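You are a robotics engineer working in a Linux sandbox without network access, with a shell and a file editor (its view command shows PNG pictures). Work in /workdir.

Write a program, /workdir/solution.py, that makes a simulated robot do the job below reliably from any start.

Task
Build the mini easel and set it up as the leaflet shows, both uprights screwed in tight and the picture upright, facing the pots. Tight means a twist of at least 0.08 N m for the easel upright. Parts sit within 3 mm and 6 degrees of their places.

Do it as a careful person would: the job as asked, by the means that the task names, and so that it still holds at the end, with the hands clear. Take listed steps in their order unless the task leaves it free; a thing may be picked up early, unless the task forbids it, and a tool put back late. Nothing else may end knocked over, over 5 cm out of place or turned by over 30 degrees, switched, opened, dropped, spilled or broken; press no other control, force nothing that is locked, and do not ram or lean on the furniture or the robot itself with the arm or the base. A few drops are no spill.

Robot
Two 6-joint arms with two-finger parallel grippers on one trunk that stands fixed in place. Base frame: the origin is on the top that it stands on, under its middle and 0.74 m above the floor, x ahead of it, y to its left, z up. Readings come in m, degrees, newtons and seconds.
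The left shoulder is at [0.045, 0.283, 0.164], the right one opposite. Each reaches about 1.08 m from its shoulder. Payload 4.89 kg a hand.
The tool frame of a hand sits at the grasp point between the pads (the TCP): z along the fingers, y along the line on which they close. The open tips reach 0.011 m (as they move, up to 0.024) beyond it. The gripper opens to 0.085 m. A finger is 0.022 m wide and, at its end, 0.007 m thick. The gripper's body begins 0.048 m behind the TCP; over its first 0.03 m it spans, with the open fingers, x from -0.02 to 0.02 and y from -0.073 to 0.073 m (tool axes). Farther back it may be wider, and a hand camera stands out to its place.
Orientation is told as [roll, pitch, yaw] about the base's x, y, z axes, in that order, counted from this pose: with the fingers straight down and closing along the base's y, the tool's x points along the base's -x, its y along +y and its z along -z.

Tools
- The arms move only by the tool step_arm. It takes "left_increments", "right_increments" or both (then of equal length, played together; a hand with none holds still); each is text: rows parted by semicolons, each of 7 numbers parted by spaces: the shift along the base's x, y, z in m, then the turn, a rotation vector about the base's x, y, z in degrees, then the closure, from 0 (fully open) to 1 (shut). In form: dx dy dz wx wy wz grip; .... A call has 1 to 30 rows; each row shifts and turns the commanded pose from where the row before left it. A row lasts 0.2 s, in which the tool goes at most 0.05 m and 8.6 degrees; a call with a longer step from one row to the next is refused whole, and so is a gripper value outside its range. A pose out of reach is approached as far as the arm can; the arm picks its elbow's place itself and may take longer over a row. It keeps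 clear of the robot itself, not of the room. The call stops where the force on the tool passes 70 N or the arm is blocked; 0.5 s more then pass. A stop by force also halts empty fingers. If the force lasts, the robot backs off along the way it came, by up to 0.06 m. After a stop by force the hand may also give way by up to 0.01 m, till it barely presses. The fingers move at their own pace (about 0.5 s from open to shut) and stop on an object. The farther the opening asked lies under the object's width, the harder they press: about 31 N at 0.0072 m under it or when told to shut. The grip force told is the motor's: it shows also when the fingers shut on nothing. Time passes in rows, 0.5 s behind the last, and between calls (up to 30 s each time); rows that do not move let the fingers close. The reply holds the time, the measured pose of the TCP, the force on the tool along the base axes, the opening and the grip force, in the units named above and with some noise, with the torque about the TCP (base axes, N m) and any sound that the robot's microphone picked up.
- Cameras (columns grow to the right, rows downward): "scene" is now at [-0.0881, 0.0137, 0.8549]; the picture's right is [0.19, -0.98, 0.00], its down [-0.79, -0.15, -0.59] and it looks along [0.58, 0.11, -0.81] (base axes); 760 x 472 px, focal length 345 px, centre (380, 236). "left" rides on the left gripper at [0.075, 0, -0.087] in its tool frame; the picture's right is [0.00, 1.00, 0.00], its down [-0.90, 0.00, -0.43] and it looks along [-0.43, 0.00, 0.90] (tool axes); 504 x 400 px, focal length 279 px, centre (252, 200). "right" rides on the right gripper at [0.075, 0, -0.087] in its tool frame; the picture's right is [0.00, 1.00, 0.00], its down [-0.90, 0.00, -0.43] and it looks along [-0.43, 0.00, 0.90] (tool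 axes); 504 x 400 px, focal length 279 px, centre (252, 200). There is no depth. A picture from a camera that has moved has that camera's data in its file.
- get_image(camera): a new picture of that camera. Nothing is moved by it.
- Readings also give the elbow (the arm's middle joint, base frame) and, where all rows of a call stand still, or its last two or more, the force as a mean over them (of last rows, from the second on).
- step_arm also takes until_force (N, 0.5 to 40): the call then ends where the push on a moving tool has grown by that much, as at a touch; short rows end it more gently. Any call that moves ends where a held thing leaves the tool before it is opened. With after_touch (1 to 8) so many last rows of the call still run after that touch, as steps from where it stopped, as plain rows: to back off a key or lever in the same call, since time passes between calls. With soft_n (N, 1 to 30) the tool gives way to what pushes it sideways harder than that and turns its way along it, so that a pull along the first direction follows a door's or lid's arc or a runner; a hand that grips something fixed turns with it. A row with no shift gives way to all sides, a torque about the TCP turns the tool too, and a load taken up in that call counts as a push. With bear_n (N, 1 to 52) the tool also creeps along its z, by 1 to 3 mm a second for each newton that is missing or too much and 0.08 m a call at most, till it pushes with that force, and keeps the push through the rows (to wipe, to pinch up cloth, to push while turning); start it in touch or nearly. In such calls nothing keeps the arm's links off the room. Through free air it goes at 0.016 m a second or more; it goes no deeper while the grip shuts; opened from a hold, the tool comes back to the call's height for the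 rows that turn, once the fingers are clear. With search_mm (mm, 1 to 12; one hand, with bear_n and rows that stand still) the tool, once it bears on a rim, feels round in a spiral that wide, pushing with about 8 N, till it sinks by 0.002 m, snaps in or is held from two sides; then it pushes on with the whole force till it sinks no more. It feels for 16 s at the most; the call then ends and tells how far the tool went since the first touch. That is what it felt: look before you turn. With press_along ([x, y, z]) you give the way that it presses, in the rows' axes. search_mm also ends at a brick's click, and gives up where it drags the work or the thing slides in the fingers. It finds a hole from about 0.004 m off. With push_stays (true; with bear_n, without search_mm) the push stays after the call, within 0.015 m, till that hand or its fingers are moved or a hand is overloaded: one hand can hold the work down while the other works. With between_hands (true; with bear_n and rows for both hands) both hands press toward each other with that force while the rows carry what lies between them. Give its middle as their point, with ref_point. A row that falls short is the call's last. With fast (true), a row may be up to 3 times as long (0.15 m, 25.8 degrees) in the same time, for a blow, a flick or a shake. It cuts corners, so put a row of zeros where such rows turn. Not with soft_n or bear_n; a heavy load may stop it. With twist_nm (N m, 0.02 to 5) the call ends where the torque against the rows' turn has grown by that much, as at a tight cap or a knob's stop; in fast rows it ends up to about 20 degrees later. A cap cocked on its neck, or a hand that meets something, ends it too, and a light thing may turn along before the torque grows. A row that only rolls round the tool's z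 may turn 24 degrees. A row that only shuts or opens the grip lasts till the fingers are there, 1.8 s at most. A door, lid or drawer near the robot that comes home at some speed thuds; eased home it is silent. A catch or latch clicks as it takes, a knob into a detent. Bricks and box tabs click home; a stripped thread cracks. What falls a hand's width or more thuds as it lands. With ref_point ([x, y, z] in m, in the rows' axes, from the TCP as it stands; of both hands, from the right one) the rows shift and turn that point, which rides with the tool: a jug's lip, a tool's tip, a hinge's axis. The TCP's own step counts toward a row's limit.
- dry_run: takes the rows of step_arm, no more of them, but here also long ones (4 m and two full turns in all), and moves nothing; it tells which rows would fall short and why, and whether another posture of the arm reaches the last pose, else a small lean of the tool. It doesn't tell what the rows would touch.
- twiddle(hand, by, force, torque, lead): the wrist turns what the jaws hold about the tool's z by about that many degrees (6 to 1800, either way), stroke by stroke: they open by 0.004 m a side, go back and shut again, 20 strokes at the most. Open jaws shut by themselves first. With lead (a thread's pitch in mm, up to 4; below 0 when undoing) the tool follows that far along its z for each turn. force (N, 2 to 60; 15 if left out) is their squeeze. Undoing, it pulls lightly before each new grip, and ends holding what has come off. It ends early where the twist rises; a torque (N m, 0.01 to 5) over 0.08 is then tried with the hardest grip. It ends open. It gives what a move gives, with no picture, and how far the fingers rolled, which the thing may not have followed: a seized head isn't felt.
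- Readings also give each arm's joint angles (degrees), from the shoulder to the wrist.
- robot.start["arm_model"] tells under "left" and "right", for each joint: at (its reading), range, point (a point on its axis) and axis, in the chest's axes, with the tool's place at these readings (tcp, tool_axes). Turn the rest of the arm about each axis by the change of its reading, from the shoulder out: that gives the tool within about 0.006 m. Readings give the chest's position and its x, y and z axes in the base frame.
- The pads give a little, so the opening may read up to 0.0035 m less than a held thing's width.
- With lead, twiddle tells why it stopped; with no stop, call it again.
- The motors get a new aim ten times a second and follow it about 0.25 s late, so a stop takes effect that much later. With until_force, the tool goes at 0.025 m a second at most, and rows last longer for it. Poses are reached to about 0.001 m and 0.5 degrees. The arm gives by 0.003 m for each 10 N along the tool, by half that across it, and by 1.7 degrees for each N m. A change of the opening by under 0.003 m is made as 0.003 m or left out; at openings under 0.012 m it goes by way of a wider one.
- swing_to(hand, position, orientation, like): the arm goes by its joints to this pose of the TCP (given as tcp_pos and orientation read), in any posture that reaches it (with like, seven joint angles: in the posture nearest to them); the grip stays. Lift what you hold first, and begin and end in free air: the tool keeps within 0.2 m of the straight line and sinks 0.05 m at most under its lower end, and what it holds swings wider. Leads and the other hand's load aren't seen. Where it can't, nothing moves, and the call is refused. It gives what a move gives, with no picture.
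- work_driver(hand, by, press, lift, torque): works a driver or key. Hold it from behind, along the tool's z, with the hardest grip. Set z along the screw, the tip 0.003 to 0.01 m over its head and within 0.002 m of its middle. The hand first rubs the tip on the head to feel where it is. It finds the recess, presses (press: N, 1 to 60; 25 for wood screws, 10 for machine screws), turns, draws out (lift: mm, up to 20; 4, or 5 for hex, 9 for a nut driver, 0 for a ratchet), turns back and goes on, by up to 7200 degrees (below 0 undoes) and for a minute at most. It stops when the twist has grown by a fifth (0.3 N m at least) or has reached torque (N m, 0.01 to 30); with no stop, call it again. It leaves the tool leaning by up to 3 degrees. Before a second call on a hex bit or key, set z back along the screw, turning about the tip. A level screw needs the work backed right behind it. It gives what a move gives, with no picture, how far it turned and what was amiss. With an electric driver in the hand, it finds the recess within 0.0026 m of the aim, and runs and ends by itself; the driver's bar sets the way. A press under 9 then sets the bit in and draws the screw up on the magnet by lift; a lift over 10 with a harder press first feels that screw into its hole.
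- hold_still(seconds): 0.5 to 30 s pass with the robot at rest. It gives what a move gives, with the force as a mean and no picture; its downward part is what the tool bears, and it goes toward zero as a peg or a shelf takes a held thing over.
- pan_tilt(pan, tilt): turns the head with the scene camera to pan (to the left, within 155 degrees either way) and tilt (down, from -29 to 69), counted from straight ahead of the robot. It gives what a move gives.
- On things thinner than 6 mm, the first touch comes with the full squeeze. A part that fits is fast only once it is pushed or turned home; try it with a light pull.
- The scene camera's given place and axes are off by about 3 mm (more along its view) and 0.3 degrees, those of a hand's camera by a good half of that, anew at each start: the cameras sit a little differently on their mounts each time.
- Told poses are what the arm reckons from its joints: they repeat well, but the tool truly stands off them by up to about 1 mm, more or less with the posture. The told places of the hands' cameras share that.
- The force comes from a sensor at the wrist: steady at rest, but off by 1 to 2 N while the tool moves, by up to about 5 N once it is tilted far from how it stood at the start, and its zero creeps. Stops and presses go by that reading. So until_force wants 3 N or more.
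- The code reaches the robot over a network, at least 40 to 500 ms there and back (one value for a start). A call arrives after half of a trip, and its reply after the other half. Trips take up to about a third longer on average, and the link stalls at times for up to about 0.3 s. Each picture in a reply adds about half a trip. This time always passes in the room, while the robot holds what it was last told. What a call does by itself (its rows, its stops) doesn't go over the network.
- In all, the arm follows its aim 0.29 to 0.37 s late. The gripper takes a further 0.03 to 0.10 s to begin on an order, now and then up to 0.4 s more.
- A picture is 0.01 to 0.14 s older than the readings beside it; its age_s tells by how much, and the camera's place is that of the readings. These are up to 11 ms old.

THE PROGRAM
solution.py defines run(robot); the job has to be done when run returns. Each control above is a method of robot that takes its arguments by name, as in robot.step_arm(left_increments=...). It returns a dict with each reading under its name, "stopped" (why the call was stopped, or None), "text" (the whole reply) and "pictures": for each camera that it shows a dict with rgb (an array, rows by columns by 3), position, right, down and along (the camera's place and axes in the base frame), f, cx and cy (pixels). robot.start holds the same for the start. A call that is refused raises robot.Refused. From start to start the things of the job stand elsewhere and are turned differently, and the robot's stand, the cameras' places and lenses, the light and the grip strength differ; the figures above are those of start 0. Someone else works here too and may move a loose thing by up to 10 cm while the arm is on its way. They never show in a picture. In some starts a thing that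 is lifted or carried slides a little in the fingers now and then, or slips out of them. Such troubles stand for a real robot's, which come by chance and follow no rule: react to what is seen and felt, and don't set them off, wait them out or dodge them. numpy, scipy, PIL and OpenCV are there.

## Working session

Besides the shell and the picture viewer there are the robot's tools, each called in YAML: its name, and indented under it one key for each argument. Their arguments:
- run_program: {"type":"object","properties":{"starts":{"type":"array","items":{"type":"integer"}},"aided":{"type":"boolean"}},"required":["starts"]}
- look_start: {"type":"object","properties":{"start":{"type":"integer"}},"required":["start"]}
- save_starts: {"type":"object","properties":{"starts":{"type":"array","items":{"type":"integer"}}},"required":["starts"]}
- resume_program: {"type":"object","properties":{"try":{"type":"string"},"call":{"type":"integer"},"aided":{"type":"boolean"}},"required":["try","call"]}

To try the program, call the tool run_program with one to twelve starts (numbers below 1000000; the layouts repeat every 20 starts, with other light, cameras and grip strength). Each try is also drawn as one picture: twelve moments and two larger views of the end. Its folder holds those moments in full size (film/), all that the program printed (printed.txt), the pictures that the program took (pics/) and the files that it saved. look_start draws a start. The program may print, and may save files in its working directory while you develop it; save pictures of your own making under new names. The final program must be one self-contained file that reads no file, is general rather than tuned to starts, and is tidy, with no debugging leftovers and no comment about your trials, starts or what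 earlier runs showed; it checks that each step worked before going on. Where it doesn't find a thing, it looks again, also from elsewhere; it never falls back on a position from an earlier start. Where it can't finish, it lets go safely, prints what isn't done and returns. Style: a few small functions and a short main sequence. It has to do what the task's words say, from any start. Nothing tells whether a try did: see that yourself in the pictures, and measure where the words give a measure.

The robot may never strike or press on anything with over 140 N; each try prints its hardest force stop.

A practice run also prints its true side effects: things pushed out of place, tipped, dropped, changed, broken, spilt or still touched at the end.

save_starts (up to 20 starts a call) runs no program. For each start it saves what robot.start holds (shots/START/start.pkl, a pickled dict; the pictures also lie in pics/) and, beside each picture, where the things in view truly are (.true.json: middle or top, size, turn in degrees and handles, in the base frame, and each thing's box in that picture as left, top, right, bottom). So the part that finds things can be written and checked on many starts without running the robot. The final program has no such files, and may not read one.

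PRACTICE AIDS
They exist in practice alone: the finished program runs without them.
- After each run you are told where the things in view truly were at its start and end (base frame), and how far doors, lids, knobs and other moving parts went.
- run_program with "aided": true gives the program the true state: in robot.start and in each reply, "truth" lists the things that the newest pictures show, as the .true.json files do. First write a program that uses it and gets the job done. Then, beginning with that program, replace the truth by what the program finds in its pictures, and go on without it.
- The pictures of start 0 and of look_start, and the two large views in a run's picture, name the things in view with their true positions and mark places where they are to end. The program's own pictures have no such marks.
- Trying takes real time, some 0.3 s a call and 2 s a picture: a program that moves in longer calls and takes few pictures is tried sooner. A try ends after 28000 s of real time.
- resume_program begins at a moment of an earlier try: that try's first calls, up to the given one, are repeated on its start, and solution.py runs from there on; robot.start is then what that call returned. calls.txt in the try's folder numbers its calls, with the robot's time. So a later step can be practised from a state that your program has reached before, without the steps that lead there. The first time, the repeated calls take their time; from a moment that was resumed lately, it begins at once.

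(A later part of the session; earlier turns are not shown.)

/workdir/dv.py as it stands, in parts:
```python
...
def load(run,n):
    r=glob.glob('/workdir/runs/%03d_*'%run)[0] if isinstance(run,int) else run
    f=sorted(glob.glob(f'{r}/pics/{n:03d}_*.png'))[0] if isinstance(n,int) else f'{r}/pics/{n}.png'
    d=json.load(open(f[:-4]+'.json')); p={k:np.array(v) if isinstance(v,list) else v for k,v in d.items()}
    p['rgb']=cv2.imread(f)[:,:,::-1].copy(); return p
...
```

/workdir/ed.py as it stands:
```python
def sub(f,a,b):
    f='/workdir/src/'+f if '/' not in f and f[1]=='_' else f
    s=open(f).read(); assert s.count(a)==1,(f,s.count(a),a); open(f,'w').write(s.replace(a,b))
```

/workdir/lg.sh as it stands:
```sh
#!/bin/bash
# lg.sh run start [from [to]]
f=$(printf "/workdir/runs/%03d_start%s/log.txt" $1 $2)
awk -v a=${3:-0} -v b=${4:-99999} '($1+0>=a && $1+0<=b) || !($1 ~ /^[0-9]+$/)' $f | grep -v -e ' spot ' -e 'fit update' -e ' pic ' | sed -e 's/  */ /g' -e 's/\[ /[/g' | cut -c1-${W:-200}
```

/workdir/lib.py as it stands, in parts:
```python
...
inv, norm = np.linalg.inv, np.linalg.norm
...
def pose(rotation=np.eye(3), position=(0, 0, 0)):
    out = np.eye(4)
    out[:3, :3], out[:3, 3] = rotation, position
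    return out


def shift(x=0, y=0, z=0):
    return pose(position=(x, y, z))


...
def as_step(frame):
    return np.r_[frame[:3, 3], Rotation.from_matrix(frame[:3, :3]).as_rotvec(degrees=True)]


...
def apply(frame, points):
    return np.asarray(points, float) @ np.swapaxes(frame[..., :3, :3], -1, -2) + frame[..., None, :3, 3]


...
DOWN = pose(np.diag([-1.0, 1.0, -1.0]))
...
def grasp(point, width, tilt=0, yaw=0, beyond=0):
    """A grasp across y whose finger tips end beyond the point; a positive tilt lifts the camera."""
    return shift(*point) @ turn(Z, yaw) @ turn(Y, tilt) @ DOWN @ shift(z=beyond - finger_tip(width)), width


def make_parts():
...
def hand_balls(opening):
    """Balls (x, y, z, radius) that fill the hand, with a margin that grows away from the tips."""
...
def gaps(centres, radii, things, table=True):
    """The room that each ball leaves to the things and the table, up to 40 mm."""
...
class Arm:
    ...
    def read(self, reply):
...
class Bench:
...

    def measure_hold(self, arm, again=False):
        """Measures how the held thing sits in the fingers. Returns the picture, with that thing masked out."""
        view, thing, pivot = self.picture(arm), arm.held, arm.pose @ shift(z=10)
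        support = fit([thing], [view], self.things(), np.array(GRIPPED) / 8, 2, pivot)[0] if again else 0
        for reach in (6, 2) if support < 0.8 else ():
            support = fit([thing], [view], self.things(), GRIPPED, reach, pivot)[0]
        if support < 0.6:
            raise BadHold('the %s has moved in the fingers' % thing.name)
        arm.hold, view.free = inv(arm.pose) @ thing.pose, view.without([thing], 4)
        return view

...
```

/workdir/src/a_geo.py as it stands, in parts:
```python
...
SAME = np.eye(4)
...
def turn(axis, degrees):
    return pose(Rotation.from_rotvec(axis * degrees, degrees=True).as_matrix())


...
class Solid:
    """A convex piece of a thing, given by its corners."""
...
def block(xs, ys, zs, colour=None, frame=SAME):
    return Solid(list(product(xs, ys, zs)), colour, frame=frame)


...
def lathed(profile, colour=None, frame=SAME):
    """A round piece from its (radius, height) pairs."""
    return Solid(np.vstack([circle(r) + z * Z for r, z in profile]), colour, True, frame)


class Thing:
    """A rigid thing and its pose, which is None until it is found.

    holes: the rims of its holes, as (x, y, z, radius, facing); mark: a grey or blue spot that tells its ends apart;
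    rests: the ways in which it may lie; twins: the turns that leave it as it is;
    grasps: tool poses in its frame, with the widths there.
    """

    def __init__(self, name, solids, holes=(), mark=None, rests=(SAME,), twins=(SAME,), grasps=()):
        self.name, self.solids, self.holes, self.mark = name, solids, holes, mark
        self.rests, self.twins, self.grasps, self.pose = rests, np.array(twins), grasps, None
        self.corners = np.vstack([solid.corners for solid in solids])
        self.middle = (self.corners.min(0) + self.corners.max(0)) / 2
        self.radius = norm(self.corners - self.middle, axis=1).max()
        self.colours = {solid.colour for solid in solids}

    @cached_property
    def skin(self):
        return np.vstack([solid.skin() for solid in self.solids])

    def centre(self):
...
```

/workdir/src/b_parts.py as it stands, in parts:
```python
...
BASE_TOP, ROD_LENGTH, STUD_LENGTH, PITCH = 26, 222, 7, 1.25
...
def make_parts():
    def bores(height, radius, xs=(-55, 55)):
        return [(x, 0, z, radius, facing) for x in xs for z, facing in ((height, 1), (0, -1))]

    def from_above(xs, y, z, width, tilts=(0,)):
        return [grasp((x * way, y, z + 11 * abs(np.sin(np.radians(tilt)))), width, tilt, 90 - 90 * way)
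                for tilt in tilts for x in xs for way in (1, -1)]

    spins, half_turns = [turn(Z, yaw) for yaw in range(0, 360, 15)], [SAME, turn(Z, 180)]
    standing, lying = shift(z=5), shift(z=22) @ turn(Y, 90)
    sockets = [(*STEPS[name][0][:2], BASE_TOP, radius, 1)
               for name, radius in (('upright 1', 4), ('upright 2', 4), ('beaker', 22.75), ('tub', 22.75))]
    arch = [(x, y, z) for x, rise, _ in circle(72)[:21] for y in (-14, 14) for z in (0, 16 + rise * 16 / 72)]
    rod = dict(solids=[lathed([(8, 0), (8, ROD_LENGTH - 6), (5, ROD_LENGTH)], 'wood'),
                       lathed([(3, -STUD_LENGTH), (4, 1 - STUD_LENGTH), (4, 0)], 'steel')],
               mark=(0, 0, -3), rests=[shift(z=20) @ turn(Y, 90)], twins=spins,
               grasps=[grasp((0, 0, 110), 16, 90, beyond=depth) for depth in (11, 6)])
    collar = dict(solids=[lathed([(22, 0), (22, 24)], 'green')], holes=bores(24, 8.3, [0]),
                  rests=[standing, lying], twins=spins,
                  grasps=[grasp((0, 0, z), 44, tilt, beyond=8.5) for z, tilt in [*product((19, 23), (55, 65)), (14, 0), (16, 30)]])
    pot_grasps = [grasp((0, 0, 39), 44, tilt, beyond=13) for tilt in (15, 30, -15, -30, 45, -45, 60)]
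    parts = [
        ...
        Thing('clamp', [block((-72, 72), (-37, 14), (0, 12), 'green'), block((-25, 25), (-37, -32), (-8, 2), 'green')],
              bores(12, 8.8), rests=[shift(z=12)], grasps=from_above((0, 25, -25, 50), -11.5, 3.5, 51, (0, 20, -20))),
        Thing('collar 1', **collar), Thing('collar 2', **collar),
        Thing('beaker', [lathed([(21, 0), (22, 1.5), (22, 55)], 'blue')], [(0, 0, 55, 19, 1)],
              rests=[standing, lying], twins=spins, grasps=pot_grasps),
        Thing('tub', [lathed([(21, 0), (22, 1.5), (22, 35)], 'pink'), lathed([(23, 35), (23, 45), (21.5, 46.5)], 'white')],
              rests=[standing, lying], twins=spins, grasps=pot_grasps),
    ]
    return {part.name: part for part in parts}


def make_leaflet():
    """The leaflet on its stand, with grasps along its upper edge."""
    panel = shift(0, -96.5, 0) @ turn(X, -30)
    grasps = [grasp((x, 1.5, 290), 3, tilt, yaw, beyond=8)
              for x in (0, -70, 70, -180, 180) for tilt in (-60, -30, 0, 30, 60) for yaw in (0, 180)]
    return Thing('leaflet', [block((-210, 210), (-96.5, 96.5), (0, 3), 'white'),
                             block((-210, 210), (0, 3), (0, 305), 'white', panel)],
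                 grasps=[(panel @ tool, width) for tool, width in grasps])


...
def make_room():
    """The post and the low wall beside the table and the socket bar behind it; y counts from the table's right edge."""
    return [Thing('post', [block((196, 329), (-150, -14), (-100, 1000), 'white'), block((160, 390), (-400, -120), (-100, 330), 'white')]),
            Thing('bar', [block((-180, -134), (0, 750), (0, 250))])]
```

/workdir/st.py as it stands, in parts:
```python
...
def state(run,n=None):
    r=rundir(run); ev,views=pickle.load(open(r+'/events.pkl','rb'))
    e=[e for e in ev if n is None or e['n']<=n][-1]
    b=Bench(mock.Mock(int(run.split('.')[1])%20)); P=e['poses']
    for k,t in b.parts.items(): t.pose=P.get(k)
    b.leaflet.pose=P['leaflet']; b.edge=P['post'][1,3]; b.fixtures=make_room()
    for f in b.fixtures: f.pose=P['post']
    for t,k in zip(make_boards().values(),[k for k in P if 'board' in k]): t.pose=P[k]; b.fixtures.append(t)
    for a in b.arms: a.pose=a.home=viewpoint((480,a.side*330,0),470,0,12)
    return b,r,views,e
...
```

View /workdir/start0/pics/000_scene.png

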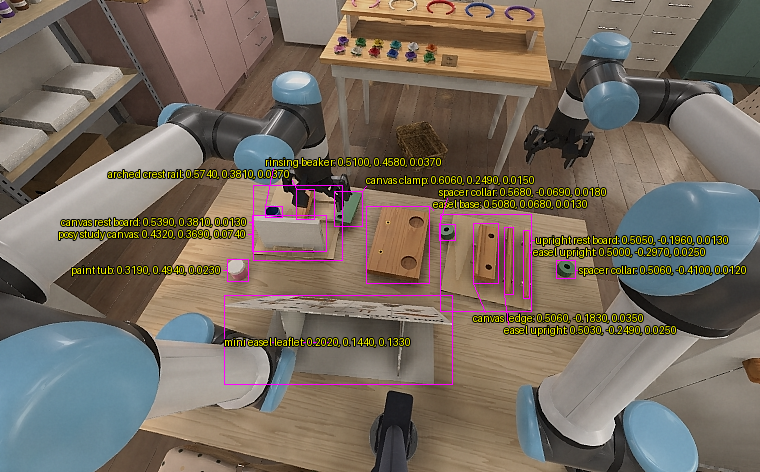

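```bash
cd /workdir && for s in 20 21 22 23 25 26 27 28 29 30 33 38; do echo "== $s"; cat runs/020_start$s/printed.txt | cut -c1-200 | head -30; done; ls runs/020_start27; ls runs/020_start27/film
```

```text
== 20
slide_leaflet: the leaflet has moved
The easel is built.
calls 316 time 853.7 cpu 46
== 21
install: the ledge slipped out of the fingers
install: the ledge slipped out of the fingers
install: the beaker slipped out of the fingers
install: the beaker slipped out of the fingers
The easel is built.
calls 368 time 1050.8 cpu 58
== 22
slide_leaflet: the leaflet has moved
install: the ledge slipped out of the fingers
install: the canvas does not go home
install: the fingers missed the crest
install: the crest slipped out of the fingers
slide_leaflet: the leaflet has moved
slide_leaflet: the leaflet has moved
slide_leaflet: the leaflet has moved
slide_leaflet: the leaflet has moved
slide_leaflet: the leaflet has moved
The easel is built.
calls 440 time 1111.7 cpu 63
== 23
install: the ledge slipped out of the fingers
The easel is built.
calls 322 time 893.9 cpu 45
== 25
install: the collar 2 has moved
install: the ledge slipped out of the fingers
The easel is built.
calls 333 time 1022.1 cpu 48
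== 26
slide_leaflet: the leaflet has moved
install: the upright 1 does not find its socket
install: the left arm did not get there (None)
The easel is built.
calls 437 time 1033.5 cpu 74
== 27
install: the collar 2 cannot be built in as it is held
install: the collar 2 does not go home
install: the tub slipped out of the fingers
install: no grasp of the tub has room
install: no grasp of the tub has room
install: no grasp of the tub has room
install: no grasp of the tub has room
install: no grasp of the tub has room
install: no grasp of the tub has room
Gave up, because no grasp of the tub has room. Not in place: tub.
calls 392 time 1131.0 cpu 73
== 28
install: the crest slipped out of the fingers
install: the crest is not where it was
install: the crest is not where it was
install: the crest is not where it was
install: the crest is not where it was
install: the crest is not where it was
install: the crest is not where it was
slide_leaflet: the leaflet has moved
Gave up, because the crest is not where it was. Not in place: crest, beaker, tub.
calls 305 time 802.0 cpu 47
== 29
install: the right arm did not get there (stopped in row 10 (right hand): the arm was blocked (forearm on something outside); the commanded pose is now the measured one)
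install: the collar 2 has moved in the fingers
install: the canvas is not where it was
The easel is built.
calls 326 time 883.9 cpu 59
== 30
install: the canvas is not where it was
install: the canvas is not where it was
install: the canvas is not where it was
install: the canvas is not where it was
install: the canvas is not where it was
install: the canvas is not where it was
install: the canvas is not where it was
Gave up, because the canvas is not where it was. Not in place: canvas, clamp, crest, beaker, tub.
calls 272 time 730.2 cpu 40
== 33
The easel is built.
calls 290 time 857.8 cpu 43
== 38
slide_leaflet: the leaflet has moved
install: the ledge cannot be built in as it is held
install: the beaker is not where it was
The easel is built.
calls 343 time 924.6 cpu 49
calls.txt
events.pkl
film
film.png
log.txt
pics
printed.txt
solution.py
00_0s.png
01_25s.png
02_80s.png
03_106s.png
04_213s.png
05_312s.png
06_512s.png
07_692s.png
08_906s.png
09_1021s.png
10_1077s.png
11_1131s.png
```

```bash
cd /workdir && for s in 21 22 23 25 27 28; do echo "== $s"; grep -B4 'slipped' runs/020_start$s/log.txt | grep -v -e ' pic ' -e 'fit ' | sed -e 's/  */ /g' -e 's/\[ /[/g' | cut -c1-260; done
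```

```text
== 21
166 581.7 step r close_in<fetch<build 9 {'until_force': 6} [481.9 -309.2 65.6] [0. -0.3 3.4] F [0.4 -0.4 -0.7] op 24.7 
167 583.0 step r fingers<take<close_in<fetch 1 [481.7 -309.2 65.6] [0. -0.3 3.4] F [0.2 -0.5 -0.3] op 6.8 
168 585.4 step r line<fetch<build 7 [481.5 -308.9 135.8] [0.1 0.1 3.4] F [-0.2 -0.6 -2.4] op 6.8 
169 589.7 step r aim<build_in 23 [447.8 -138.4 329.6] [-0.1 -0.2 -41.8] F [0. -0.5 -1.1] op 0.0 heard: thud | STOP stopped in row 15 (right hand): the held thing left the tool
169 589.7 TROUBLE the ledge slipped out of the fingers
--
181 611.8 step r close_in<fetch<build 9 {'until_force': 6} [461.2 -164.8 47.1] [0. 0.1 8.8] F [0.2 -0.1 -0.3] op 24.7 
182 613.2 step r fingers<take<close_in<fetch 1 [461.2 -164.8 47.2] [0. 0.1 8.8] F [0.1 -0.6 -0.1] op 6.8 
183 615.5 step r line<fetch<build 7 [460.9 -165. 116.7] [0. 0.1 8.8] F [0. -0.7 -2.3] op 6.8 
184 618.3 step r aim<build_in 30 [557.1 -264.8 154.2] [18.5 17.6 -2.3] F [-0.5 -1.1 0.1] op 0.0 STOP stopped in row 6 (right hand): the held thing left the tool;
184 618.3 TROUBLE the ledge slipped out of the fingers
--
291 874.7 step l close_in<fetch<build 9 {'until_force': 6} [493. 320.7 57. ] [0.1 -15. -0.5] F [0.6 -0.3 0.4] op 62.3 
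292 876.7 step l fingers<take<close_in<fetch 1 [493.3 321.1 57.7] [-0.2 -14.8 -0.1] F [-0.1 -0.2 2.5] op 44.1 
293 879.0 step l line<fetch<build 7 [493.3 320.7 126.5] [-0.2 -14.7 -0.1] F [0.4 -0.5 -0.6] op 44.1 
294 881.1 step l aim<build_in 27 [500.7 276.8 138.5] [-0.1 -14.7 -33. ] F [0.7 0.1 -0.2] op 0.0 STOP stopped in row 6 (left hand): the held thing left the tool; 
294 881.1 TROUBLE the beaker slipped out of the fingers
--
306 903.1 step l close_in<fetch<build 9 {'until_force': 6} [497.1 300.2 56.6] [0.1 -14.7 0.3] F [0.5 -0.4 0.3] op 61.9 
307 905.2 step l fingers<take<close_in<fetch 1 [497. 300.2 57. ] [0.2 -14.8 0.3] F [0.2 -0.2 2.7] op 43.7 
308 907.5 step l line<fetch<build 7 [497.2 300.3 126.7] [0.1 -14.8 0.3] F [0.5 -0.3 -0.8] op 43.7 
309 910.1 step l aim<build_in 27 [506.7 239.2 145. ] [-0.1 -14.7 -48.8] F [1.2 -0.1 0.3] op 0.0 STOP stopped in row 8 (left hand): the held thing left the tool; 
309 910.1 TROUBLE the beaker slipped out of the fingers
== 22
178 578.4 step r close_in<fetch<build 9 {'until_force': 6} [510.6 -251.7 65.9] [0. 0.4 1.6] F [0.2 0.9 1. ] op 24.8 
179 579.5 step r fingers<take<close_in<fetch 1 [510.5 -251.8 66. ] [0. 0.3 1.5] F [-0.7 0.4 0.9] op 6.8 
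180 581.8 step r line<fetch<build 7 [510.2 -251.5 135.7] [0. 0.4 1.6] F [-0.5 1.1 -1.5] op 6.8 
181 585.7 step r aim<build_in 17 [390.9 -19.3 341.8] [-0.2 -0.1 -78.9] F [0. 0.5 0.6] op 0.0 heard: thud | STOP stopped in row 17 (right hand): the held thing left the tool
181 585.7 TROUBLE the ledge slipped out of the fingers
--
320 888.9 step l close_in<fetch<build 9 {'until_force': 6} [578.9 292.8 54.4] [0.4 20. 6.2] F [-0.8 -0.4 1.2] op 38.2 
321 890.0 step l fingers<take<close_in<fetch 1 [579. 292.8 54.5] [0.4 19.9 6.2] F [-0.1 -0.3 1.7] op 28.1 
322 892.1 step l line<fetch<build 7 [579.4 293.1 124.1] [0.4 19.9 6.2] F [0.1 -0.2 -0.2] op 28.1 
323 893.6 step l aim<build_in 22 [579. 293.5 221.5] [0.4 19.7 6.2] F [-0.2 0.2 1.6] op 0.0 STOP stopped in row 4 (left hand): the held thing left the tool; 
323 893.6 TROUBLE the crest slipped out of the fingers
== 23
167 562.5 step r close_in<fetch<build 9 {'until_force': 6} [516.3 -303.9 65.1] [0.2 0.1 -0.1] F [1.5 -0.6 0.3] op 24.3 
168 563.7 step r fingers<take<close_in<fetch 1 [516.2 -303.9 65.2] [0.2 0.1 -0.1] F [0.1 -0.4 1. ] op 6.8 
169 565.9 step r line<fetch<build 7 [515.4 -303.9 135.5] [0.3 0.1 -0.1] F [1.1 -0.4 -0.9] op 6.8 
170 569.5 step r aim<build_in 20 [426.9 -192.7 304.2] [0.1 0. -38.2] F [0.5 0.3 0.6] op 0.0 heard: thud | STOP stopped in row 13 (right hand): the held thing left the tool
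170 569.5 TROUBLE the ledge slipped out of the fingers
== 25
176 635.8 step r line<close_in<fetch 3 [522.2 -360.7 114.4] [0.1 -0.4 8.9] F [-0.7 -0.3 0.3] op 24.5 
177 639.5 step r close_in<fetch<build 9 {'until_force': 6} [522. -360.9 66.3] [0.3 0.2 8.9] F [-0.3 0.1 0.2] op 24.5 
178 641.3 step r fingers<take<close_in<fetch 1 [521.9 -360.8 66.5] [-0.1 0.3 8.9] F [-0.8 -0.4 1. ] op 6.8 
179 643.6 step r line<fetch<build 7 [521.8 -360.8 135.7] [-0.2 0.3 8.9] F [-0.3 -0.1 -0.4] op 0.0 STOP stopped in row 7 (right hand): the held thing left the tool;
179 643.6 TROUBLE the ledge slipped out of the fingers
== 27
343 1016.0 step l aim<build_in 30 [469.6 187.2 177. ] [-0.1 -22.5 -86.9] F [-1.4 -0.5 1. ] op 0.0 heard: thud | STOP stopped in row 8 (left hand): the held thing left the tool; 
343 1016.0 TROUBLE the tub slipped out of the fingers
== 28
236 687.1 step l close_in<fetch<build 9 {'until_force': 6} [575.1 185.2 51.1] [-0.2 0.2 -0.1] F [0.1 -0.4 -0.3] op 45.9 
237 688.2 step l fingers<take<close_in<fetch 1 [575.1 185.3 51.2] [-0.2 0.2 -0.1] F [0.2 -0.9 -0.3] op 28.1 
238 690.3 step l line<fetch<build 7 [574.8 185.3 120.8] [-0.1 0.2 -0.1] F [0.6 0. -1.7] op 28.1 
239 692.8 step l aim<build_in 15 [597.8 18.8 232.1] [0. 0. -48.2] F [1. 0.5 -1.2] op 0.0 STOP stopped in row 9 (left hand): the held thing left the tool; 
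239 692.8 TROUBLE the crest slipped out of the fingers
```

```bash
cd /workdir && cat > slides.py <<'E'
import sys,glob,pickle
from dv2 import *
for r in sorted(glob.glob('runs/%03d_start*'%int(sys.argv[1]))):
    ev,views=pickle.load(open(r+'/events.pkl','rb')); out=[]; seen={}
    for e in ev:
        if e['who']=='measure_hold': seen.setdefault(e['n'],[]).append(e)
    for n,es in seen.items():
        p=es[0]['pivot']; d=as_step(inv(p)@es[-1]['after']@inv(es[0]['before'])@p)
        if norm(d[:3])>1.8 or norm(d[3:])>2: out.append('%s@%d x%.0f z%.0f r%.0f'%(es[0]['name'].replace(' ','')[:9],n,d[0],d[2],d[4]))
    print(r[-7:],len(seen),' | '.join(out))
E
python3 slides.py 20
```

```text
start20 22 upright1@59 x2 z1 r0 | collar2@156 x-1 z1 r2
start21 22 canvas@224 x0 z6 r-2 | clamp@249 x1 z1 r0 | crest@273 x1 z-2 r-0
start22 24 collar1@133 x-3 z2 r1 | collar2@158 x-7 z4 r1 | canvas@264 x-1 z6 r-1 | clamp@287 x0 z3 r-0 | crest@339 x-1 z-0 r5
start23 22 collar1@125 x-1 z1 r1 | collar2@148 x1 z2 r0 | canvas@210 x-0 z4 r1
start25 22 collar2@158 x-1 z2 r1
start26 24 beaker@387 x-1 z2 r-1 | beaker@389 x1 z-3 r0
start27 23 collar1@119 x-4 z1 r-3 | collar2@163 x-5 z0 r-2 | collar2@204 x-3 z3 r2
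start28 16 upright1@52 x2 z1 r-0 | upright2@93 x2 z1 r-0 | collar1@124 x-0 z2 r0 | collar2@149 x2 z2 r-5
start29 23 upright1@32 x-0 z2 r0 | upright2@73 x-0 z2 r0 | collar2@147 x-2 z2 r0 | collar2@168 x-1 z1 r1
start30 12 collar1@149 x-2 z0 r1 | collar2@174 x-3 z-2 r5
start33 22 
start38 22 upright1@59 x1 z2 r0 | upright2@100 x2 z2 r-0
```

```bash
cd /workdir && cat > supp.py <<'E'
import sys,glob,pickle
from dv2 import *
D={}
for r in sorted(glob.glob('runs/%03d_start*'%int(sys.argv[1]))):
    ev,views=pickle.load(open(r+'/events.pkl','rb')); last={}
    for e in ev:
        if e['who'] in('measure_hold','confirm','close_in','measure_easel') or e['who']=='refined' and len(e['views'])==2: last[e['who'],e['n'],e['name']]=e
    for (who,n,name),e in last.items(): D.setdefault((who,name.split()[0]),[]).append(e['r'][0])
for k in sorted(D): v=np.sort(D[k]); print(k,len(v),np.round(100*v[:5]).astype(int),'med',round(100*np.median(v)))
E
python3 supp.py 20; cat dv2.py; python3 -c "
import lib as S; print(len(S.hand_balls(40)))"
```

```text
('close_in', 'beaker') 12 [93 95 97 98 98] med 99
('close_in', 'canvas') 11 [ 99  99  99 100 100] med 100
('close_in', 'clamp') 11 [ 97  97 100 100 100] med 100
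('close_in', 'collar') 27 [ 0 87 89 90 90] med 94
('close_in', 'crest') 13 [89 92 93 93 93] med 95
('close_in', 'leaflet') 28 [46 54 57 57 58] med 63
('close_in', 'ledge') 18 [81 92 93 98 99] med 99
('close_in', 'tub') 10 [91 92 94 95 95] med 96
('close_in', 'upright') 48 [77 87 87 88 89] med 98
('confirm', 'beaker') 10 [57 90 92 96 97] med 98
('confirm', 'canvas') 11 [94 96 97 98 98] med 98
('confirm', 'clamp') 11 [97 97 99 99 99] med 100
('confirm', 'collar') 24 [93 93 93 95 95] med 97
('confirm', 'crest') 10 [ 96 100 100 100 100] med 100
('confirm', 'ledge') 12 [94 95 96 96 97] med 97
('confirm', 'tub') 9 [96 96 97 98 98] med 98
('confirm', 'upright') 24 [80 81 92 98 98] med 100
('measure_easel', 'base') 229 [66 70 71 72 72] med 96
('measure_hold', 'beaker') 20 [88 97 97 99 99] med 100
('measure_hold', 'canvas') 24 [81 84 93 93 97] med 99
('measure_hold', 'clamp') 22 [84 94 96 96 98] med 99
('measure_hold', 'collar') 51 [53 70 71 83 87] med 98
('measure_hold', 'crest') 20 [81 83 86 87 89] med 97
('measure_hold', 'ledge') 24 [94 94 94 96 96] med 98
('measure_hold', 'tub') 19 [87 95 98 98 99] med 100
('measure_hold', 'upright') 74 [76 88 94 94 95] med 99
('refined', 'beaker') 13 [52 83 97 97 97] med 98
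('refined', 'canvas') 19 [64 64 65 65 65] med 73
('refined', 'clamp') 11 [95 97 98 98 99] med 99
('refined', 'collar') 27 [95 95 95 97 97] med 99
('refined', 'crest') 19 [51 53 54 58 60] med 97
('refined', 'ledge') 18 [96 97 98 99 99] med 99
('refined', 'tub') 16 [83 84 87 90 92] med 96
('refined', 'upright') 24 [97 97 97 98 98] med 98
import json,glob,pickle,cv2,numpy as np,re
import lib as S
from lib import *
np.set_printoptions(precision=2,suppress=True,linewidth=150)
CAM=pose(np.column_stack([[0,1,0],unit(np.array([-0.9,0,-0.43])),unit(np.array([-0.43,0,0.9]))]),(75,0,-87))
class FakeArm:
    def __init__(s,name): s.name=name; s.side=1 if name=='left' else -1; s.mount=np.eye(4); s.opening=85; s.pose=None
    balls=Arm.balls
def pic(f):
    d=json.load(open(f[:-4]+'.json')); d['rgb']=cv2.imread(f)[:,:,::-1].copy(); return d
def load_run(r,openings={}):
    arms={n:FakeArm(n) for n in ('left','right')}
    fs=sorted(glob.glob(r+'/pics/*.png')); out={}
    for n in arms: arms[n].pose=camera_pose(pic(r+f'/pics/000_{n}.png'))@inv(CAM)
    for f in fs:
        k=f.split('/')[-1][:-4]; n=k.split('_')[1]; d=pic(f)
        if n in arms: arms[n].pose=camera_pose(d)@inv(CAM); arms[n].opening=openings.get(int(k[:3]),85)
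        v=View(d,list(arms.values()),arms.get(n)); v.key=k; v.tool=arms[n].pose if n in arms else None; out[k]=v
    return out,arms
def layout(n):
    T=[]
    for f in sorted(glob.glob(f'shots/{n%20}/pics/*.true.json')):
        for t in json.load(open(f))['things']:
            if not any(u['name']==t['name'] and u['centre']==t['centre'] for u in T): T.append(t)
    return T
exec(open('/workdir/dvdraw.py').read())
450
```

```bash
cd /workdir && grep -h -e 'confirm beaker' -e 'refine beaker' runs/020_start*/log.txt -H | grep -E ' 0\.[5-7][0-9] [01]\.' | cut -c1-200; W=220 ./lg.sh 20 38 | grep -n -A3 -B6 'beaker is not' | cut -c1-220
```

```text
runs/020_start21/log.txt:335  968.7   fit confirm beaker ['335_left'] 0.57 0.38 (535.0 -96.4 15.3) y85.6 l0.2 moved [ 0.8 -0.1 -0.3 -0.1  0.1  0. ] err [ 2.   1.6 -1.2] 
runs/020_start28/log.txt:  6    6.5   refine beaker ['004_left', '005_right', '006_scene'] 0.75 1.54 (528.2 270.1 7.1) y0.7 l2.0 mark 0.50 err [ 2.8 -5.1 -2.5]
runs/020_start38/log.txt:283  796.9   refine beaker ['281_left', '283_left'] 0.51 1.27 (477.9 262.3 7.4) y0.6 l0.0 mark 0.50 err [-4.1 68.3 -2.1]
runs/020_start38/log.txt:283  796.9   refine beaker ['281_left', '283_left'] 0.52 1.28 (477.9 262.3 7.5) y1.8 l0.0 mark 0.50 err [-4.1 68.3 -2. ]
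333-278 788.9 step l look<confirm 5 [445.4 -74.2 394.8] [0.1 -14.8 30. ] F [1.7 0.9 -0.1] op 42.4 
334-279 788.9 fit confirm crest ['279_left'] 1.00 0.00 (451.2 -70.9 237.4) y32.1 l0.1 moved [0.4 0.3 0.6 0. -0.1 -0.3] err [0.2 0.1 1.4] 
335-280 793.5 step l look<measure 13 [484.2 269. 136. ] [0.1 -15.1 60.1] F [1.4 0. 0.3] op 42.0 
336-282 796.9 step l look<measure 13 [432.2 339.2 82.5] [-0.4 40. 119.6] F [0.2 1.1 0.4] op 42.4 
337-283 796.9 refine beaker ['281_left', '283_left'] 0.51 1.27 (477.9 262.3 7.4) y0.6 l0.0 mark 0.50 err [-4.1 68.3 -2.1]
338-283 796.9 refine beaker ['281_left', '283_left'] 0.52 1.28 (477.9 262.3 7.5) y1.8 l0.0 mark 0.50 err [-4.1 68.3 -2. ]
339:283 796.9 TROUBLE the beaker is not where it was
340-284 801.8 step l park<survey 19 [541. 330.6 378.1] [0.1 12.1 0.1] F [0.2 0.5 0. ] op 42.4 
341-287 801.8 refine beaker ['285_left', '286_right', '287_scene'] 0.84 1.73 (482.9 191.0 5.6) y-0.1 l0.0 mark 0.50 err [0.9 -3. -3.9]
342-288 806.8 step l look<measure 11 [574.6 191.1 84.1] [0.2 39.9 0.1] F [-0.9 -0.6 -0.4] op 42.4 
```

```bash
cd /workdir && grep -h 'refine canvas' runs/020_start30/log.txt | head -5 | cut -c1-150; python3 ov.py 20.21:335 20.38:283 -z; cp view/a.png view/b.png; n=$(grep 'refine canvas' runs/020_start30/log.txt | sed -n 3p | awk '{print $1}'); python3 ov.py 20.30:$n -z
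```

```text
  1    0.0   refine canvas ['001_scene'] 0.96 1.40 (388.3 248.6 9.2) y94.9 l4.1 mark 0.50 err [-2.1 -2.7  0. ]
  6    6.5   refine canvas ['004_left', '005_right', '006_scene'] 0.82 1.82 (387.5 250.8 6.0) y94.2 l0.0 mark 1.00 err [ 1.5  0.8 -3. ]
213  648.3   refine canvas ['211_left', '213_left'] 0.65 1.65 (386.2 249.4 8.2) y94.2 l0.0 mark 1.00 err [ 0.2 -0.6 -0.8]
213  648.3   refine canvas ['211_left', '213_left'] 0.65 1.65 (386.2 249.4 8.2) y94.1 l0.0 mark 1.00 err [ 0.2 -0.6 -0.8]
217  651.1   refine canvas ['215_left', '216_right', '217_scene'] 0.83 1.83 (386.2 250.3 6.8) y94.1 l0.0 mark 1.00 err [ 0.2  0.3 -2.2]
```

View /workdir/view/b.png

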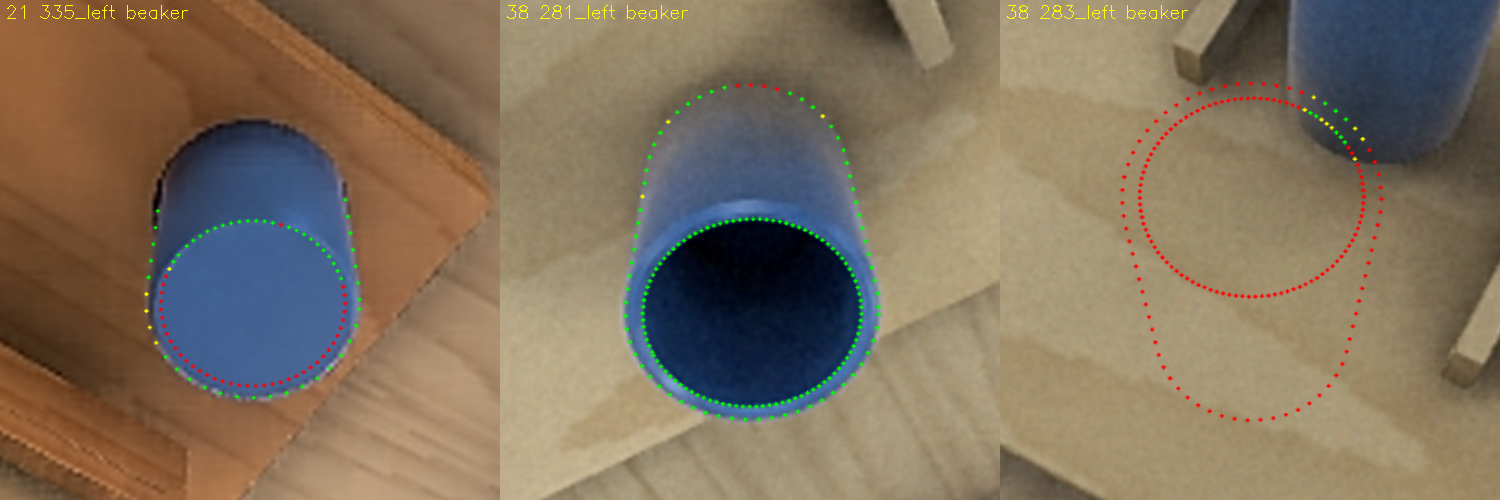

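View /workdir/view/a.png

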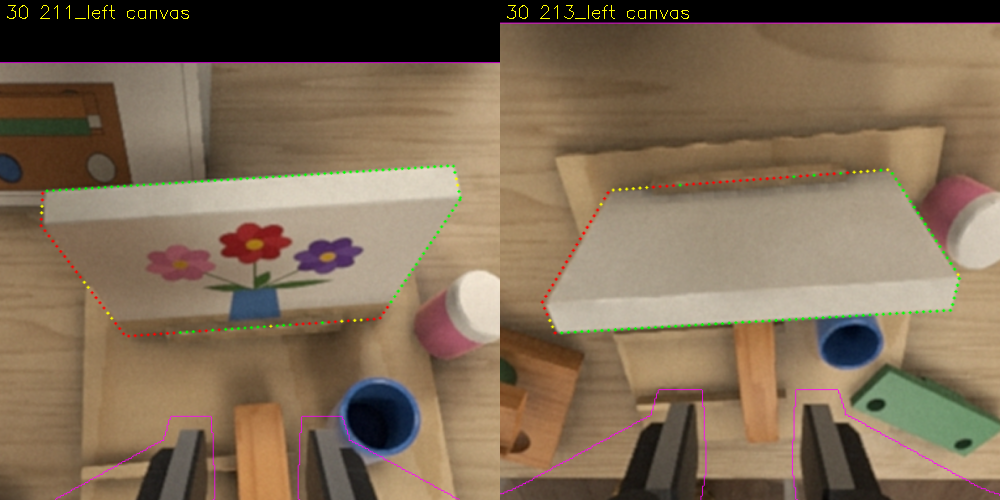

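```bash
cd /workdir
cat > t8.py <<'E'
from dv2 import *
P=make_parts(); L=P['ledge']; L.pose=shift(z=100)
rods=[]
for x in (-55,55):
    r=copy(P['upright 1']); r.pose=shift(x,0,100); rods.append(r)
for tilt in (55,60,65,70,75):
  for x in (0,10,15,20,25,30,35,40,45):
    z=3+11*np.sin(np.radians(tilt))
    out=[]
    t,w=grasp((-x,-9,z),54,tilt)
    tool=L.pose@t
    for op in (54,68):
        h=hand_balls(op); c=apply(tool,h[:,:3]); body=h[:,2]<-40
        out.append('self %.0f rod %.0f low %.0f'%(gaps(c[body],h[body,3],[L]).min(),gaps(c,h[:,3],rods).min(),(c[:,2]-h[:,3]).min()-100))
    print(tilt,x,np.round(tool[:3,2],2),out)
E
python3 t8.py
```

```text
55 0 [-0.82  0.   -0.57] ['self -4 rod -20 low 2', 'self -3 rod -20 low 4']
55 10 [-0.82  0.   -0.57] ['self -4 rod -15 low 2', 'self -3 rod -15 low 4']
55 15 [-0.82  0.   -0.57] ['self -4 rod -17 low 2', 'self -3 rod -17 low 4']
55 20 [-0.82  0.   -0.57] ['self -4 rod -22 low 2', 'self -3 rod -22 low 4']
55 25 [-0.82  0.   -0.57] ['self -4 rod -27 low 2', 'self -3 rod -27 low 4']
55 30 [-0.82  0.   -0.57] ['self -4 rod -31 low 2', 'self -3 rod -31 low 4']
55 35 [-0.82  0.   -0.57] ['self -4 rod -35 low 2', 'self -3 rod -35 low 4']
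55 40 [-0.82  0.   -0.57] ['self -4 rod -39 low 2', 'self -3 rod -39 low 4']
55 45 [-0.82  0.   -0.57] ['self -4 rod -42 low 2', 'self -3 rod -42 low 4']
60 0 [-0.87  0.   -0.5 ] ['self -5 rod -20 low 2', 'self -5 rod -20 low 4']
60 10 [-0.87  0.   -0.5 ] ['self -5 rod -20 low 2', 'self -5 rod -20 low 4']
60 15 [-0.87  0.   -0.5 ] ['self -5 rod -19 low 2', 'self -5 rod -19 low 4']
60 20 [-0.87  0.   -0.5 ] ['self -5 rod -16 low 2', 'self -5 rod -16 low 4']
60 25 [-0.87  0.   -0.5 ] ['self -8 rod -21 low 2', 'self -8 rod -21 low 4']
60 30 [-0.87  0.   -0.5 ] ['self -9 rod -26 low 2', 'self -9 rod -26 low 4']
60 35 [-0.87  0.   -0.5 ] ['self -9 rod -30 low 2', 'self -9 rod -30 low 4']
60 40 [-0.87  0.   -0.5 ] ['self -9 rod -35 low 2', 'self -9 rod -35 low 4']
60 45 [-0.87  0.   -0.5 ] ['self -9 rod -39 low 2', 'self -9 rod -39 low 4']
65 0 [-0.91  0.   -0.42] ['self -5 rod -14 low 2', 'self -5 rod -14 low 3']
65 10 [-0.91  0.   -0.42] ['self -9 rod -20 low 2', 'self -9 rod -20 low 3']
65 15 [-0.91  0.   -0.42] ['self -9 rod -20 low 2', 'self -9 rod -20 low 3']
65 20 [-0.91  0.   -0.42] ['self -9 rod -20 low 2', 'self -9 rod -20 low 3']
65 25 [-0.91  0.   -0.42] ['self -13 rod -20 low 2', 'self -13 rod -20 low 3']
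65 30 [-0.91  0.   -0.42] ['self -18 rod -21 low 2', 'self -18 rod -21 low 3']
65 35 [-0.91  0.   -0.42] ['self -19 rod -26 low 2', 'self -19 rod -26 low 3']
65 40 [-0.91  0.   -0.42] ['self -19 rod -30 low 2', 'self -19 rod -30 low 3']
65 45 [-0.91  0.   -0.42] ['self -19 rod -35 low 2', 'self -19 rod -35 low 3']
70 0 [-0.94  0.   -0.34] ['self -9 rod -5 low -7', 'self -6 rod -5 low -7']
70 10 [-0.94  0.   -0.34] ['self -10 rod -14 low -7', 'self -10 rod -14 low -7']
70 15 [-0.94  0.   -0.34] ['self -15 rod -17 low -7', 'self -15 rod -17 low -7']
70 20 [-0.94  0.   -0.34] ['self -15 rod -20 low -7', 'self -15 rod -20 low -7']
70 25 [-0.94  0.   -0.34] ['self -15 rod -20 low -7', 'self -15 rod -20 low -7']
70 30 [-0.94  0.   -0.34] ['self -18 rod -20 low -7', 'self -18 rod -20 low -7']
70 35 [-0.94  0.   -0.34] ['self -23 rod -22 low -7', 'self -23 rod -22 low -7']
70 40 [-0.94  0.   -0.34] ['self -28 rod -27 low -7', 'self -28 rod -27 low -7']
70 45 [-0.94  0.   -0.34] ['self -29 rod -31 low -7', 'self -29 rod -31 low -7']
75 0 [-0.97  0.   -0.26] ['self -13 rod 1 low -17', 'self -13 rod 1 low -17']
75 10 [-0.97  0.   -0.26] ['self -13 rod -8 low -17', 'self -13 rod -8 low -17']
75 15 [-0.97  0.   -0.26] ['self -14 rod -10 low -17', 'self -14 rod -10 low -17']
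75 20 [-0.97  0.   -0.26] ['self -17 rod -14 low -17', 'self -17 rod -14 low -17']
75 25 [-0.97  0.   -0.26] ['self -18 rod -17 low -17', 'self -18 rod -17 low -17']
75 30 [-0.97  0.   -0.26] ['self -19 rod -20 low -17', 'self -19 rod -20 low -17']
75 35 [-0.97  0.   -0.26] ['self -19 rod -20 low -17', 'self -19 rod -20 low -17']
75 40 [-0.97  0.   -0.26] ['self -19 rod -23 low -17', 'self -19 rod -23 low -17']
75 45 [-0.97  0.   -0.26] ['self -19 rod -28 low -17', 'self -19 rod -28 low -17']
```

```bash
cd /workdir && sed -i 's/grasp((-x,-9,z)/grasp((x,-9,z)/; s/for tilt in (55,60,65,70,75)/for tilt in (55,60,65,70)/; s/for x in (0,10,15,20,25,30,35,40,45)/for x in (15,20,25,30,35,40,45,50)/' t8.py && python3 t8.py | sed 's/\[[-0-9. ]*\]//'
```

```text
55 15  ['self -4 rod -19 low 2', 'self -3 rod -19 low 4']
55 20  ['self -4 rod -16 low 2', 'self -3 rod -16 low 4']
55 25  ['self -4 rod -12 low 2', 'self -3 rod -12 low 4']
55 30  ['self -3 rod -7 low 2', 'self -1 rod -7 low 4']
55 35  ['self 2 rod -2 low 2', 'self 4 rod -2 low 4']
55 40  ['self 7 rod 2 low 2', 'self 9 rod 2 low 4']
55 45  ['self 10 rod 7 low 2', 'self 11 rod 7 low 4']
55 50  ['self 13 rod 9 low 2', 'self 15 rod 12 low 4']
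60 15  ['self -5 rod -10 low 2', 'self -5 rod -10 low 4']
60 20  ['self -5 rod -6 low 2', 'self -5 rod -6 low 4']
60 25  ['self -5 rod -1 low 2', 'self -5 rod -1 low 4']
60 30  ['self -2 rod 4 low 2', 'self 0 rod 4 low 4']
60 35  ['self 2 rod 8 low 2', 'self 4 rod 8 low 4']
60 40  ['self 5 rod 9 low 2', 'self 7 rod 13 low 4']
60 45  ['self 9 rod 9 low 2', 'self 11 rod 16 low 4']
60 50  ['self 13 rod 9 low 2', 'self 15 rod 16 low 4']
65 15  ['self -5 rod -0 low 2', 'self -5 rod -0 low 3']
65 20  ['self -5 rod 4 low 2', 'self -5 rod 4 low 3']
65 25  ['self -5 rod 8 low 2', 'self -4 rod 9 low 3']
65 30  ['self -2 rod 9 low 2', 'self -2 rod 14 low 3']
65 35  ['self -1 rod 9 low 2', 'self 1 rod 16 low 3']
65 40  ['self 4 rod 9 low 2', 'self 6 rod 16 low 3']
65 45  ['self 9 rod 9 low 2', 'self 11 rod 16 low 3']
65 50  ['self 14 rod 9 low 2', 'self 16 rod 16 low 3']
70 15  ['self -9 rod 4 low -7', 'self -5 rod 9 low -7']
70 20  ['self -9 rod 8 low -7', 'self -5 rod 12 low -7']
70 25  ['self -5 rod 8 low -7', 'self -5 rod 15 low -7']
70 30  ['self -5 rod 9 low -7', 'self -3 rod 16 low -7']
70 35  ['self 0 rod 9 low -7', 'self 2 rod 16 low -7']
70 40  ['self 5 rod 9 low -7', 'self 7 rod 16 low -7']
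70 45  ['self 9 rod 9 low -7', 'self 11 rod 16 low -7']
70 50  ['self 13 rod 9 low -7', 'self 15 rod 16 low -7']
```

```bash
cd /workdir && mkdir -p old/v020 && cp src/*.py old/v020/ && cat ed.py && for s in 20 21 22 23 25 26 27 28 29 30 33 38; do echo -n "$(grep -c 'bear_n.*4}' runs/020_start$s/log.txt) "; done; echo; python3 - <<'E'
from ed import sub
# ---- parts
sub('b_parts.py', '''    def from_above(xs, y, z, width, tilts=(0,)):
        return [grasp((x * way, y, z + 11 * abs(np.sin(np.radians(tilt)))), width, tilt, 90 - 90 * way)
                for tilt in tilts for x in xs for way in (1, -1)]

    spins, half_turns = [turn(Z, yaw) for yaw in range(0, 360, 15)], [SAME, turn(Z, 180)]
    standing, lying = shift(z=5), shift(z=22) @ turn(Y, 90)
''', '''    def from_above(xs, y, z, width, tilts=(0,), roll=0):
        """Grasps across a long part that is rolled so, with the finger tips down to z."""
        return [(turn(X, -roll) @ grasp((x * way, y, z + 11 * abs(np.sin(np.radians(tilt)))), width, tilt, 90 - 90 * way)[0], width)
                for tilt in tilts for x in xs for way in (1, -1)]

    def rolled(*rolls):
        return [SAME] + [turn(X, roll) for roll in rolls]

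    spins, ends, leans = [turn(Z, yaw) for yaw in range(0, 360, 15)], (45, -45), (0, 30, -30)
    lying = turn(Y, 90)
''')
s=open('src/b_parts.py').read()
a=s.index("    rod = dict("); b=s.index("    return {part.name")
s=s[:a]+'''    stretcher = [(x * (90 - a), y * (8.5 - b), 65 + z * (65 - c)) for x, y, z in product((-1, 1), repeat=3) for a, b, c in 1.2 * (1 - np.eye(3))]
    rod = dict(solids=[lathed([(8, 0), (8, ROD_LENGTH - 6), (5, ROD_LENGTH)], 'wood'),
                       lathed([(3, -STUD_LENGTH), (4, 1 - STUD_LENGTH), (4, 0)], 'steel')],
               mark=(0, 0, -3), rests=[lying], raised=12, twins=spins,
               grasps=[grasp((0, 0, ROD_LENGTH - 33), 16), *[grasp((0, 0, 110), 16, 90, beyond=depth) for depth in (11, 6)]])
    collar = dict(solids=[lathed([(22, 0), (22, 24)], 'green')], holes=bores(24, 8.3, [0]), rests=[SAME, lying],
                  twins=spins + [spin @ shift(z=24) @ turn(X, 180) for spin in spins],
                  grasps=[grasp((0, 0, z), 44, tilt, beyond=8.5) for z, tilt in [*product((19, 23), (55, 65)), (14, 0), (16, 30), (12, 90)]])
    pot = dict(rests=[SAME, lying, turn(X, 180)], twins=spins,
               grasps=[grasp((0, 0, 39), 44, tilt, beyond=13) for tilt in (15, 30, -15, -30, 45, -45, 60)]
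               + [grasp((0, 0, z), 44, tilt, beyond=13) for z, tilt in ((23, 90), (23, -90), (14, 130), (14, -130))])
    parts = [
        Thing('base', [block((-120, 120), (-75, 75), (0, BASE_TOP), 'wood')], sockets, raised=0),
        Thing('canvas', [Solid(stretcher, 'white')], mark=(0, -9, 35), rests=rolled(90, -90), raised=9,
              grasps=from_above([-12], 0, 100, 17, (0, 25, -25))),
        Thing('ledge', [block((-90, 90), (-36, 18), (0, 22), 'wood'), block((-90, 90), (-36, -29.5), (20, 31), 'wood')],
              bores(22, 8.6), rests=rolled(170, 90, -90), raised=19,
              grasps=from_above([41], -9, 3.5, 54, (55, 62)) + from_above(ends, 9, -17, 54, leans, 180)
              + from_above(ends, -11, -10, 22, leans, 90) + from_above(ends, 15.5, 10, 31, leans, -90)
              + from_above([0], -32.75, 22.5, 6.5) + from_above(ends, -9, 4, 54)),
        Thing('crest', [Solid(arch, 'wood')], rests=rolled(90, 180), raised=21, twins=[SAME, turn(Z, 180)],
              grasps=(from_above((0, 25), 0, 6, 28, (0, 20, -20)) + from_above(ends, 0, 6, 28, leans)
                      + from_above(ends, 0, -22, 28, leans, 180) + from_above((30, -30), -15.5, -9, 31, leans, 90)
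                      + from_above((30, -30), 15.5, -9, 31, leans, -90))[::2]),
        Thing('upright 1', **rod), Thing('upright 2', **rod),
        Thing('clamp', [block((-72, 72), (-37, 14), (0, 12), 'green'), block((-25, 25), (-37, -32), (-8, 2), 'green')],
              bores(12, 8.8), rests=rolled(180, -90), raised=10,
              grasps=from_above((0, 25, -25, 50), -11.5, 2.5, 51, (0, 20, -20)) + from_above(ends, 11.5, -9.5, 51, leans, 180)
              + from_above(ends, -6, -12, 12, leans, 90) + from_above(ends, 6, 10, 12, leans, -90)),
        Thing('collar 1', **collar), Thing('collar 2', **collar),
        Thing('beaker', [lathed([(21, 0), (22, 1.5), (22, 55)], 'blue')], [(0, 0, 55, 19, 1)], **pot),
        Thing('tub', [lathed([(21, 0), (22, 1.5), (22, 35)], 'pink'), lathed([(23, 35), (23, 45), (21.5, 46.5)], 'white')], **pot),
    ]
'''+s[b:]
s=s.replace('''                 grasps=[(panel @ tool, width) for tool, width in grasps])''','''                 raised=0, grasps=[(panel @ tool, width) for tool, width in grasps])''')
s=s.replace("block((196, 329), (-150, -14), (-100, 1000), 'white')","block((186, 342), (-150, -6), (-100, 1000), 'white')")
open('src/b_parts.py','w').write(s)
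sub('a_geo.py','''    rests: the ways in which it may lie; twins: the turns that leave it as it is;
    grasps: tool poses in its frame, with the widths there.
    """

    def __init__(self, name, solids, holes=(), mark=None, rests=(SAME,), twins=(SAME,), grasps=()):
        self.name, self.solids, self.holes, self.mark = name, solids, holes, mark
        self.rests, self.twins, self.grasps, self.pose = rests, np.array(twins), grasps, None
        self.corners = np.vstack([solid.corners for solid in solids])
''','''    rests: the ways in which it may lie, the usual one first; raised: how high over the table it usually lies;
    twins: the turns that leave it as it is; grasps: tool poses in its frame with the widths there, the best first.
    """

    def __init__(self, name, solids, holes=(), mark=None, rests=(SAME,), raised=5, twins=(SAME,), grasps=()):
        self.name, self.solids, self.holes, self.mark = name, solids, holes, mark
        self.twins, self.grasps, self.pose = np.array(twins), grasps, None
        self.corners = np.vstack([solid.corners for solid in solids])
        self.rests = [shift(z=(5 if rank else raised) - apply(rest, self.corners)[:, 2].min()) @ rest for rank, rest in enumerate(rests)]
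''')
E
```

```text
def sub(f,a,b):
    f='/workdir/src/'+f if '/' not in f and f[1]=='_' else f
    s=open(f).read(); assert s.count(a)==1,(f,s.count(a),a); open(f,'w').write(s.replace(a,b))
6 6 6 6 6 21 6 6 6 10 6 6 
```

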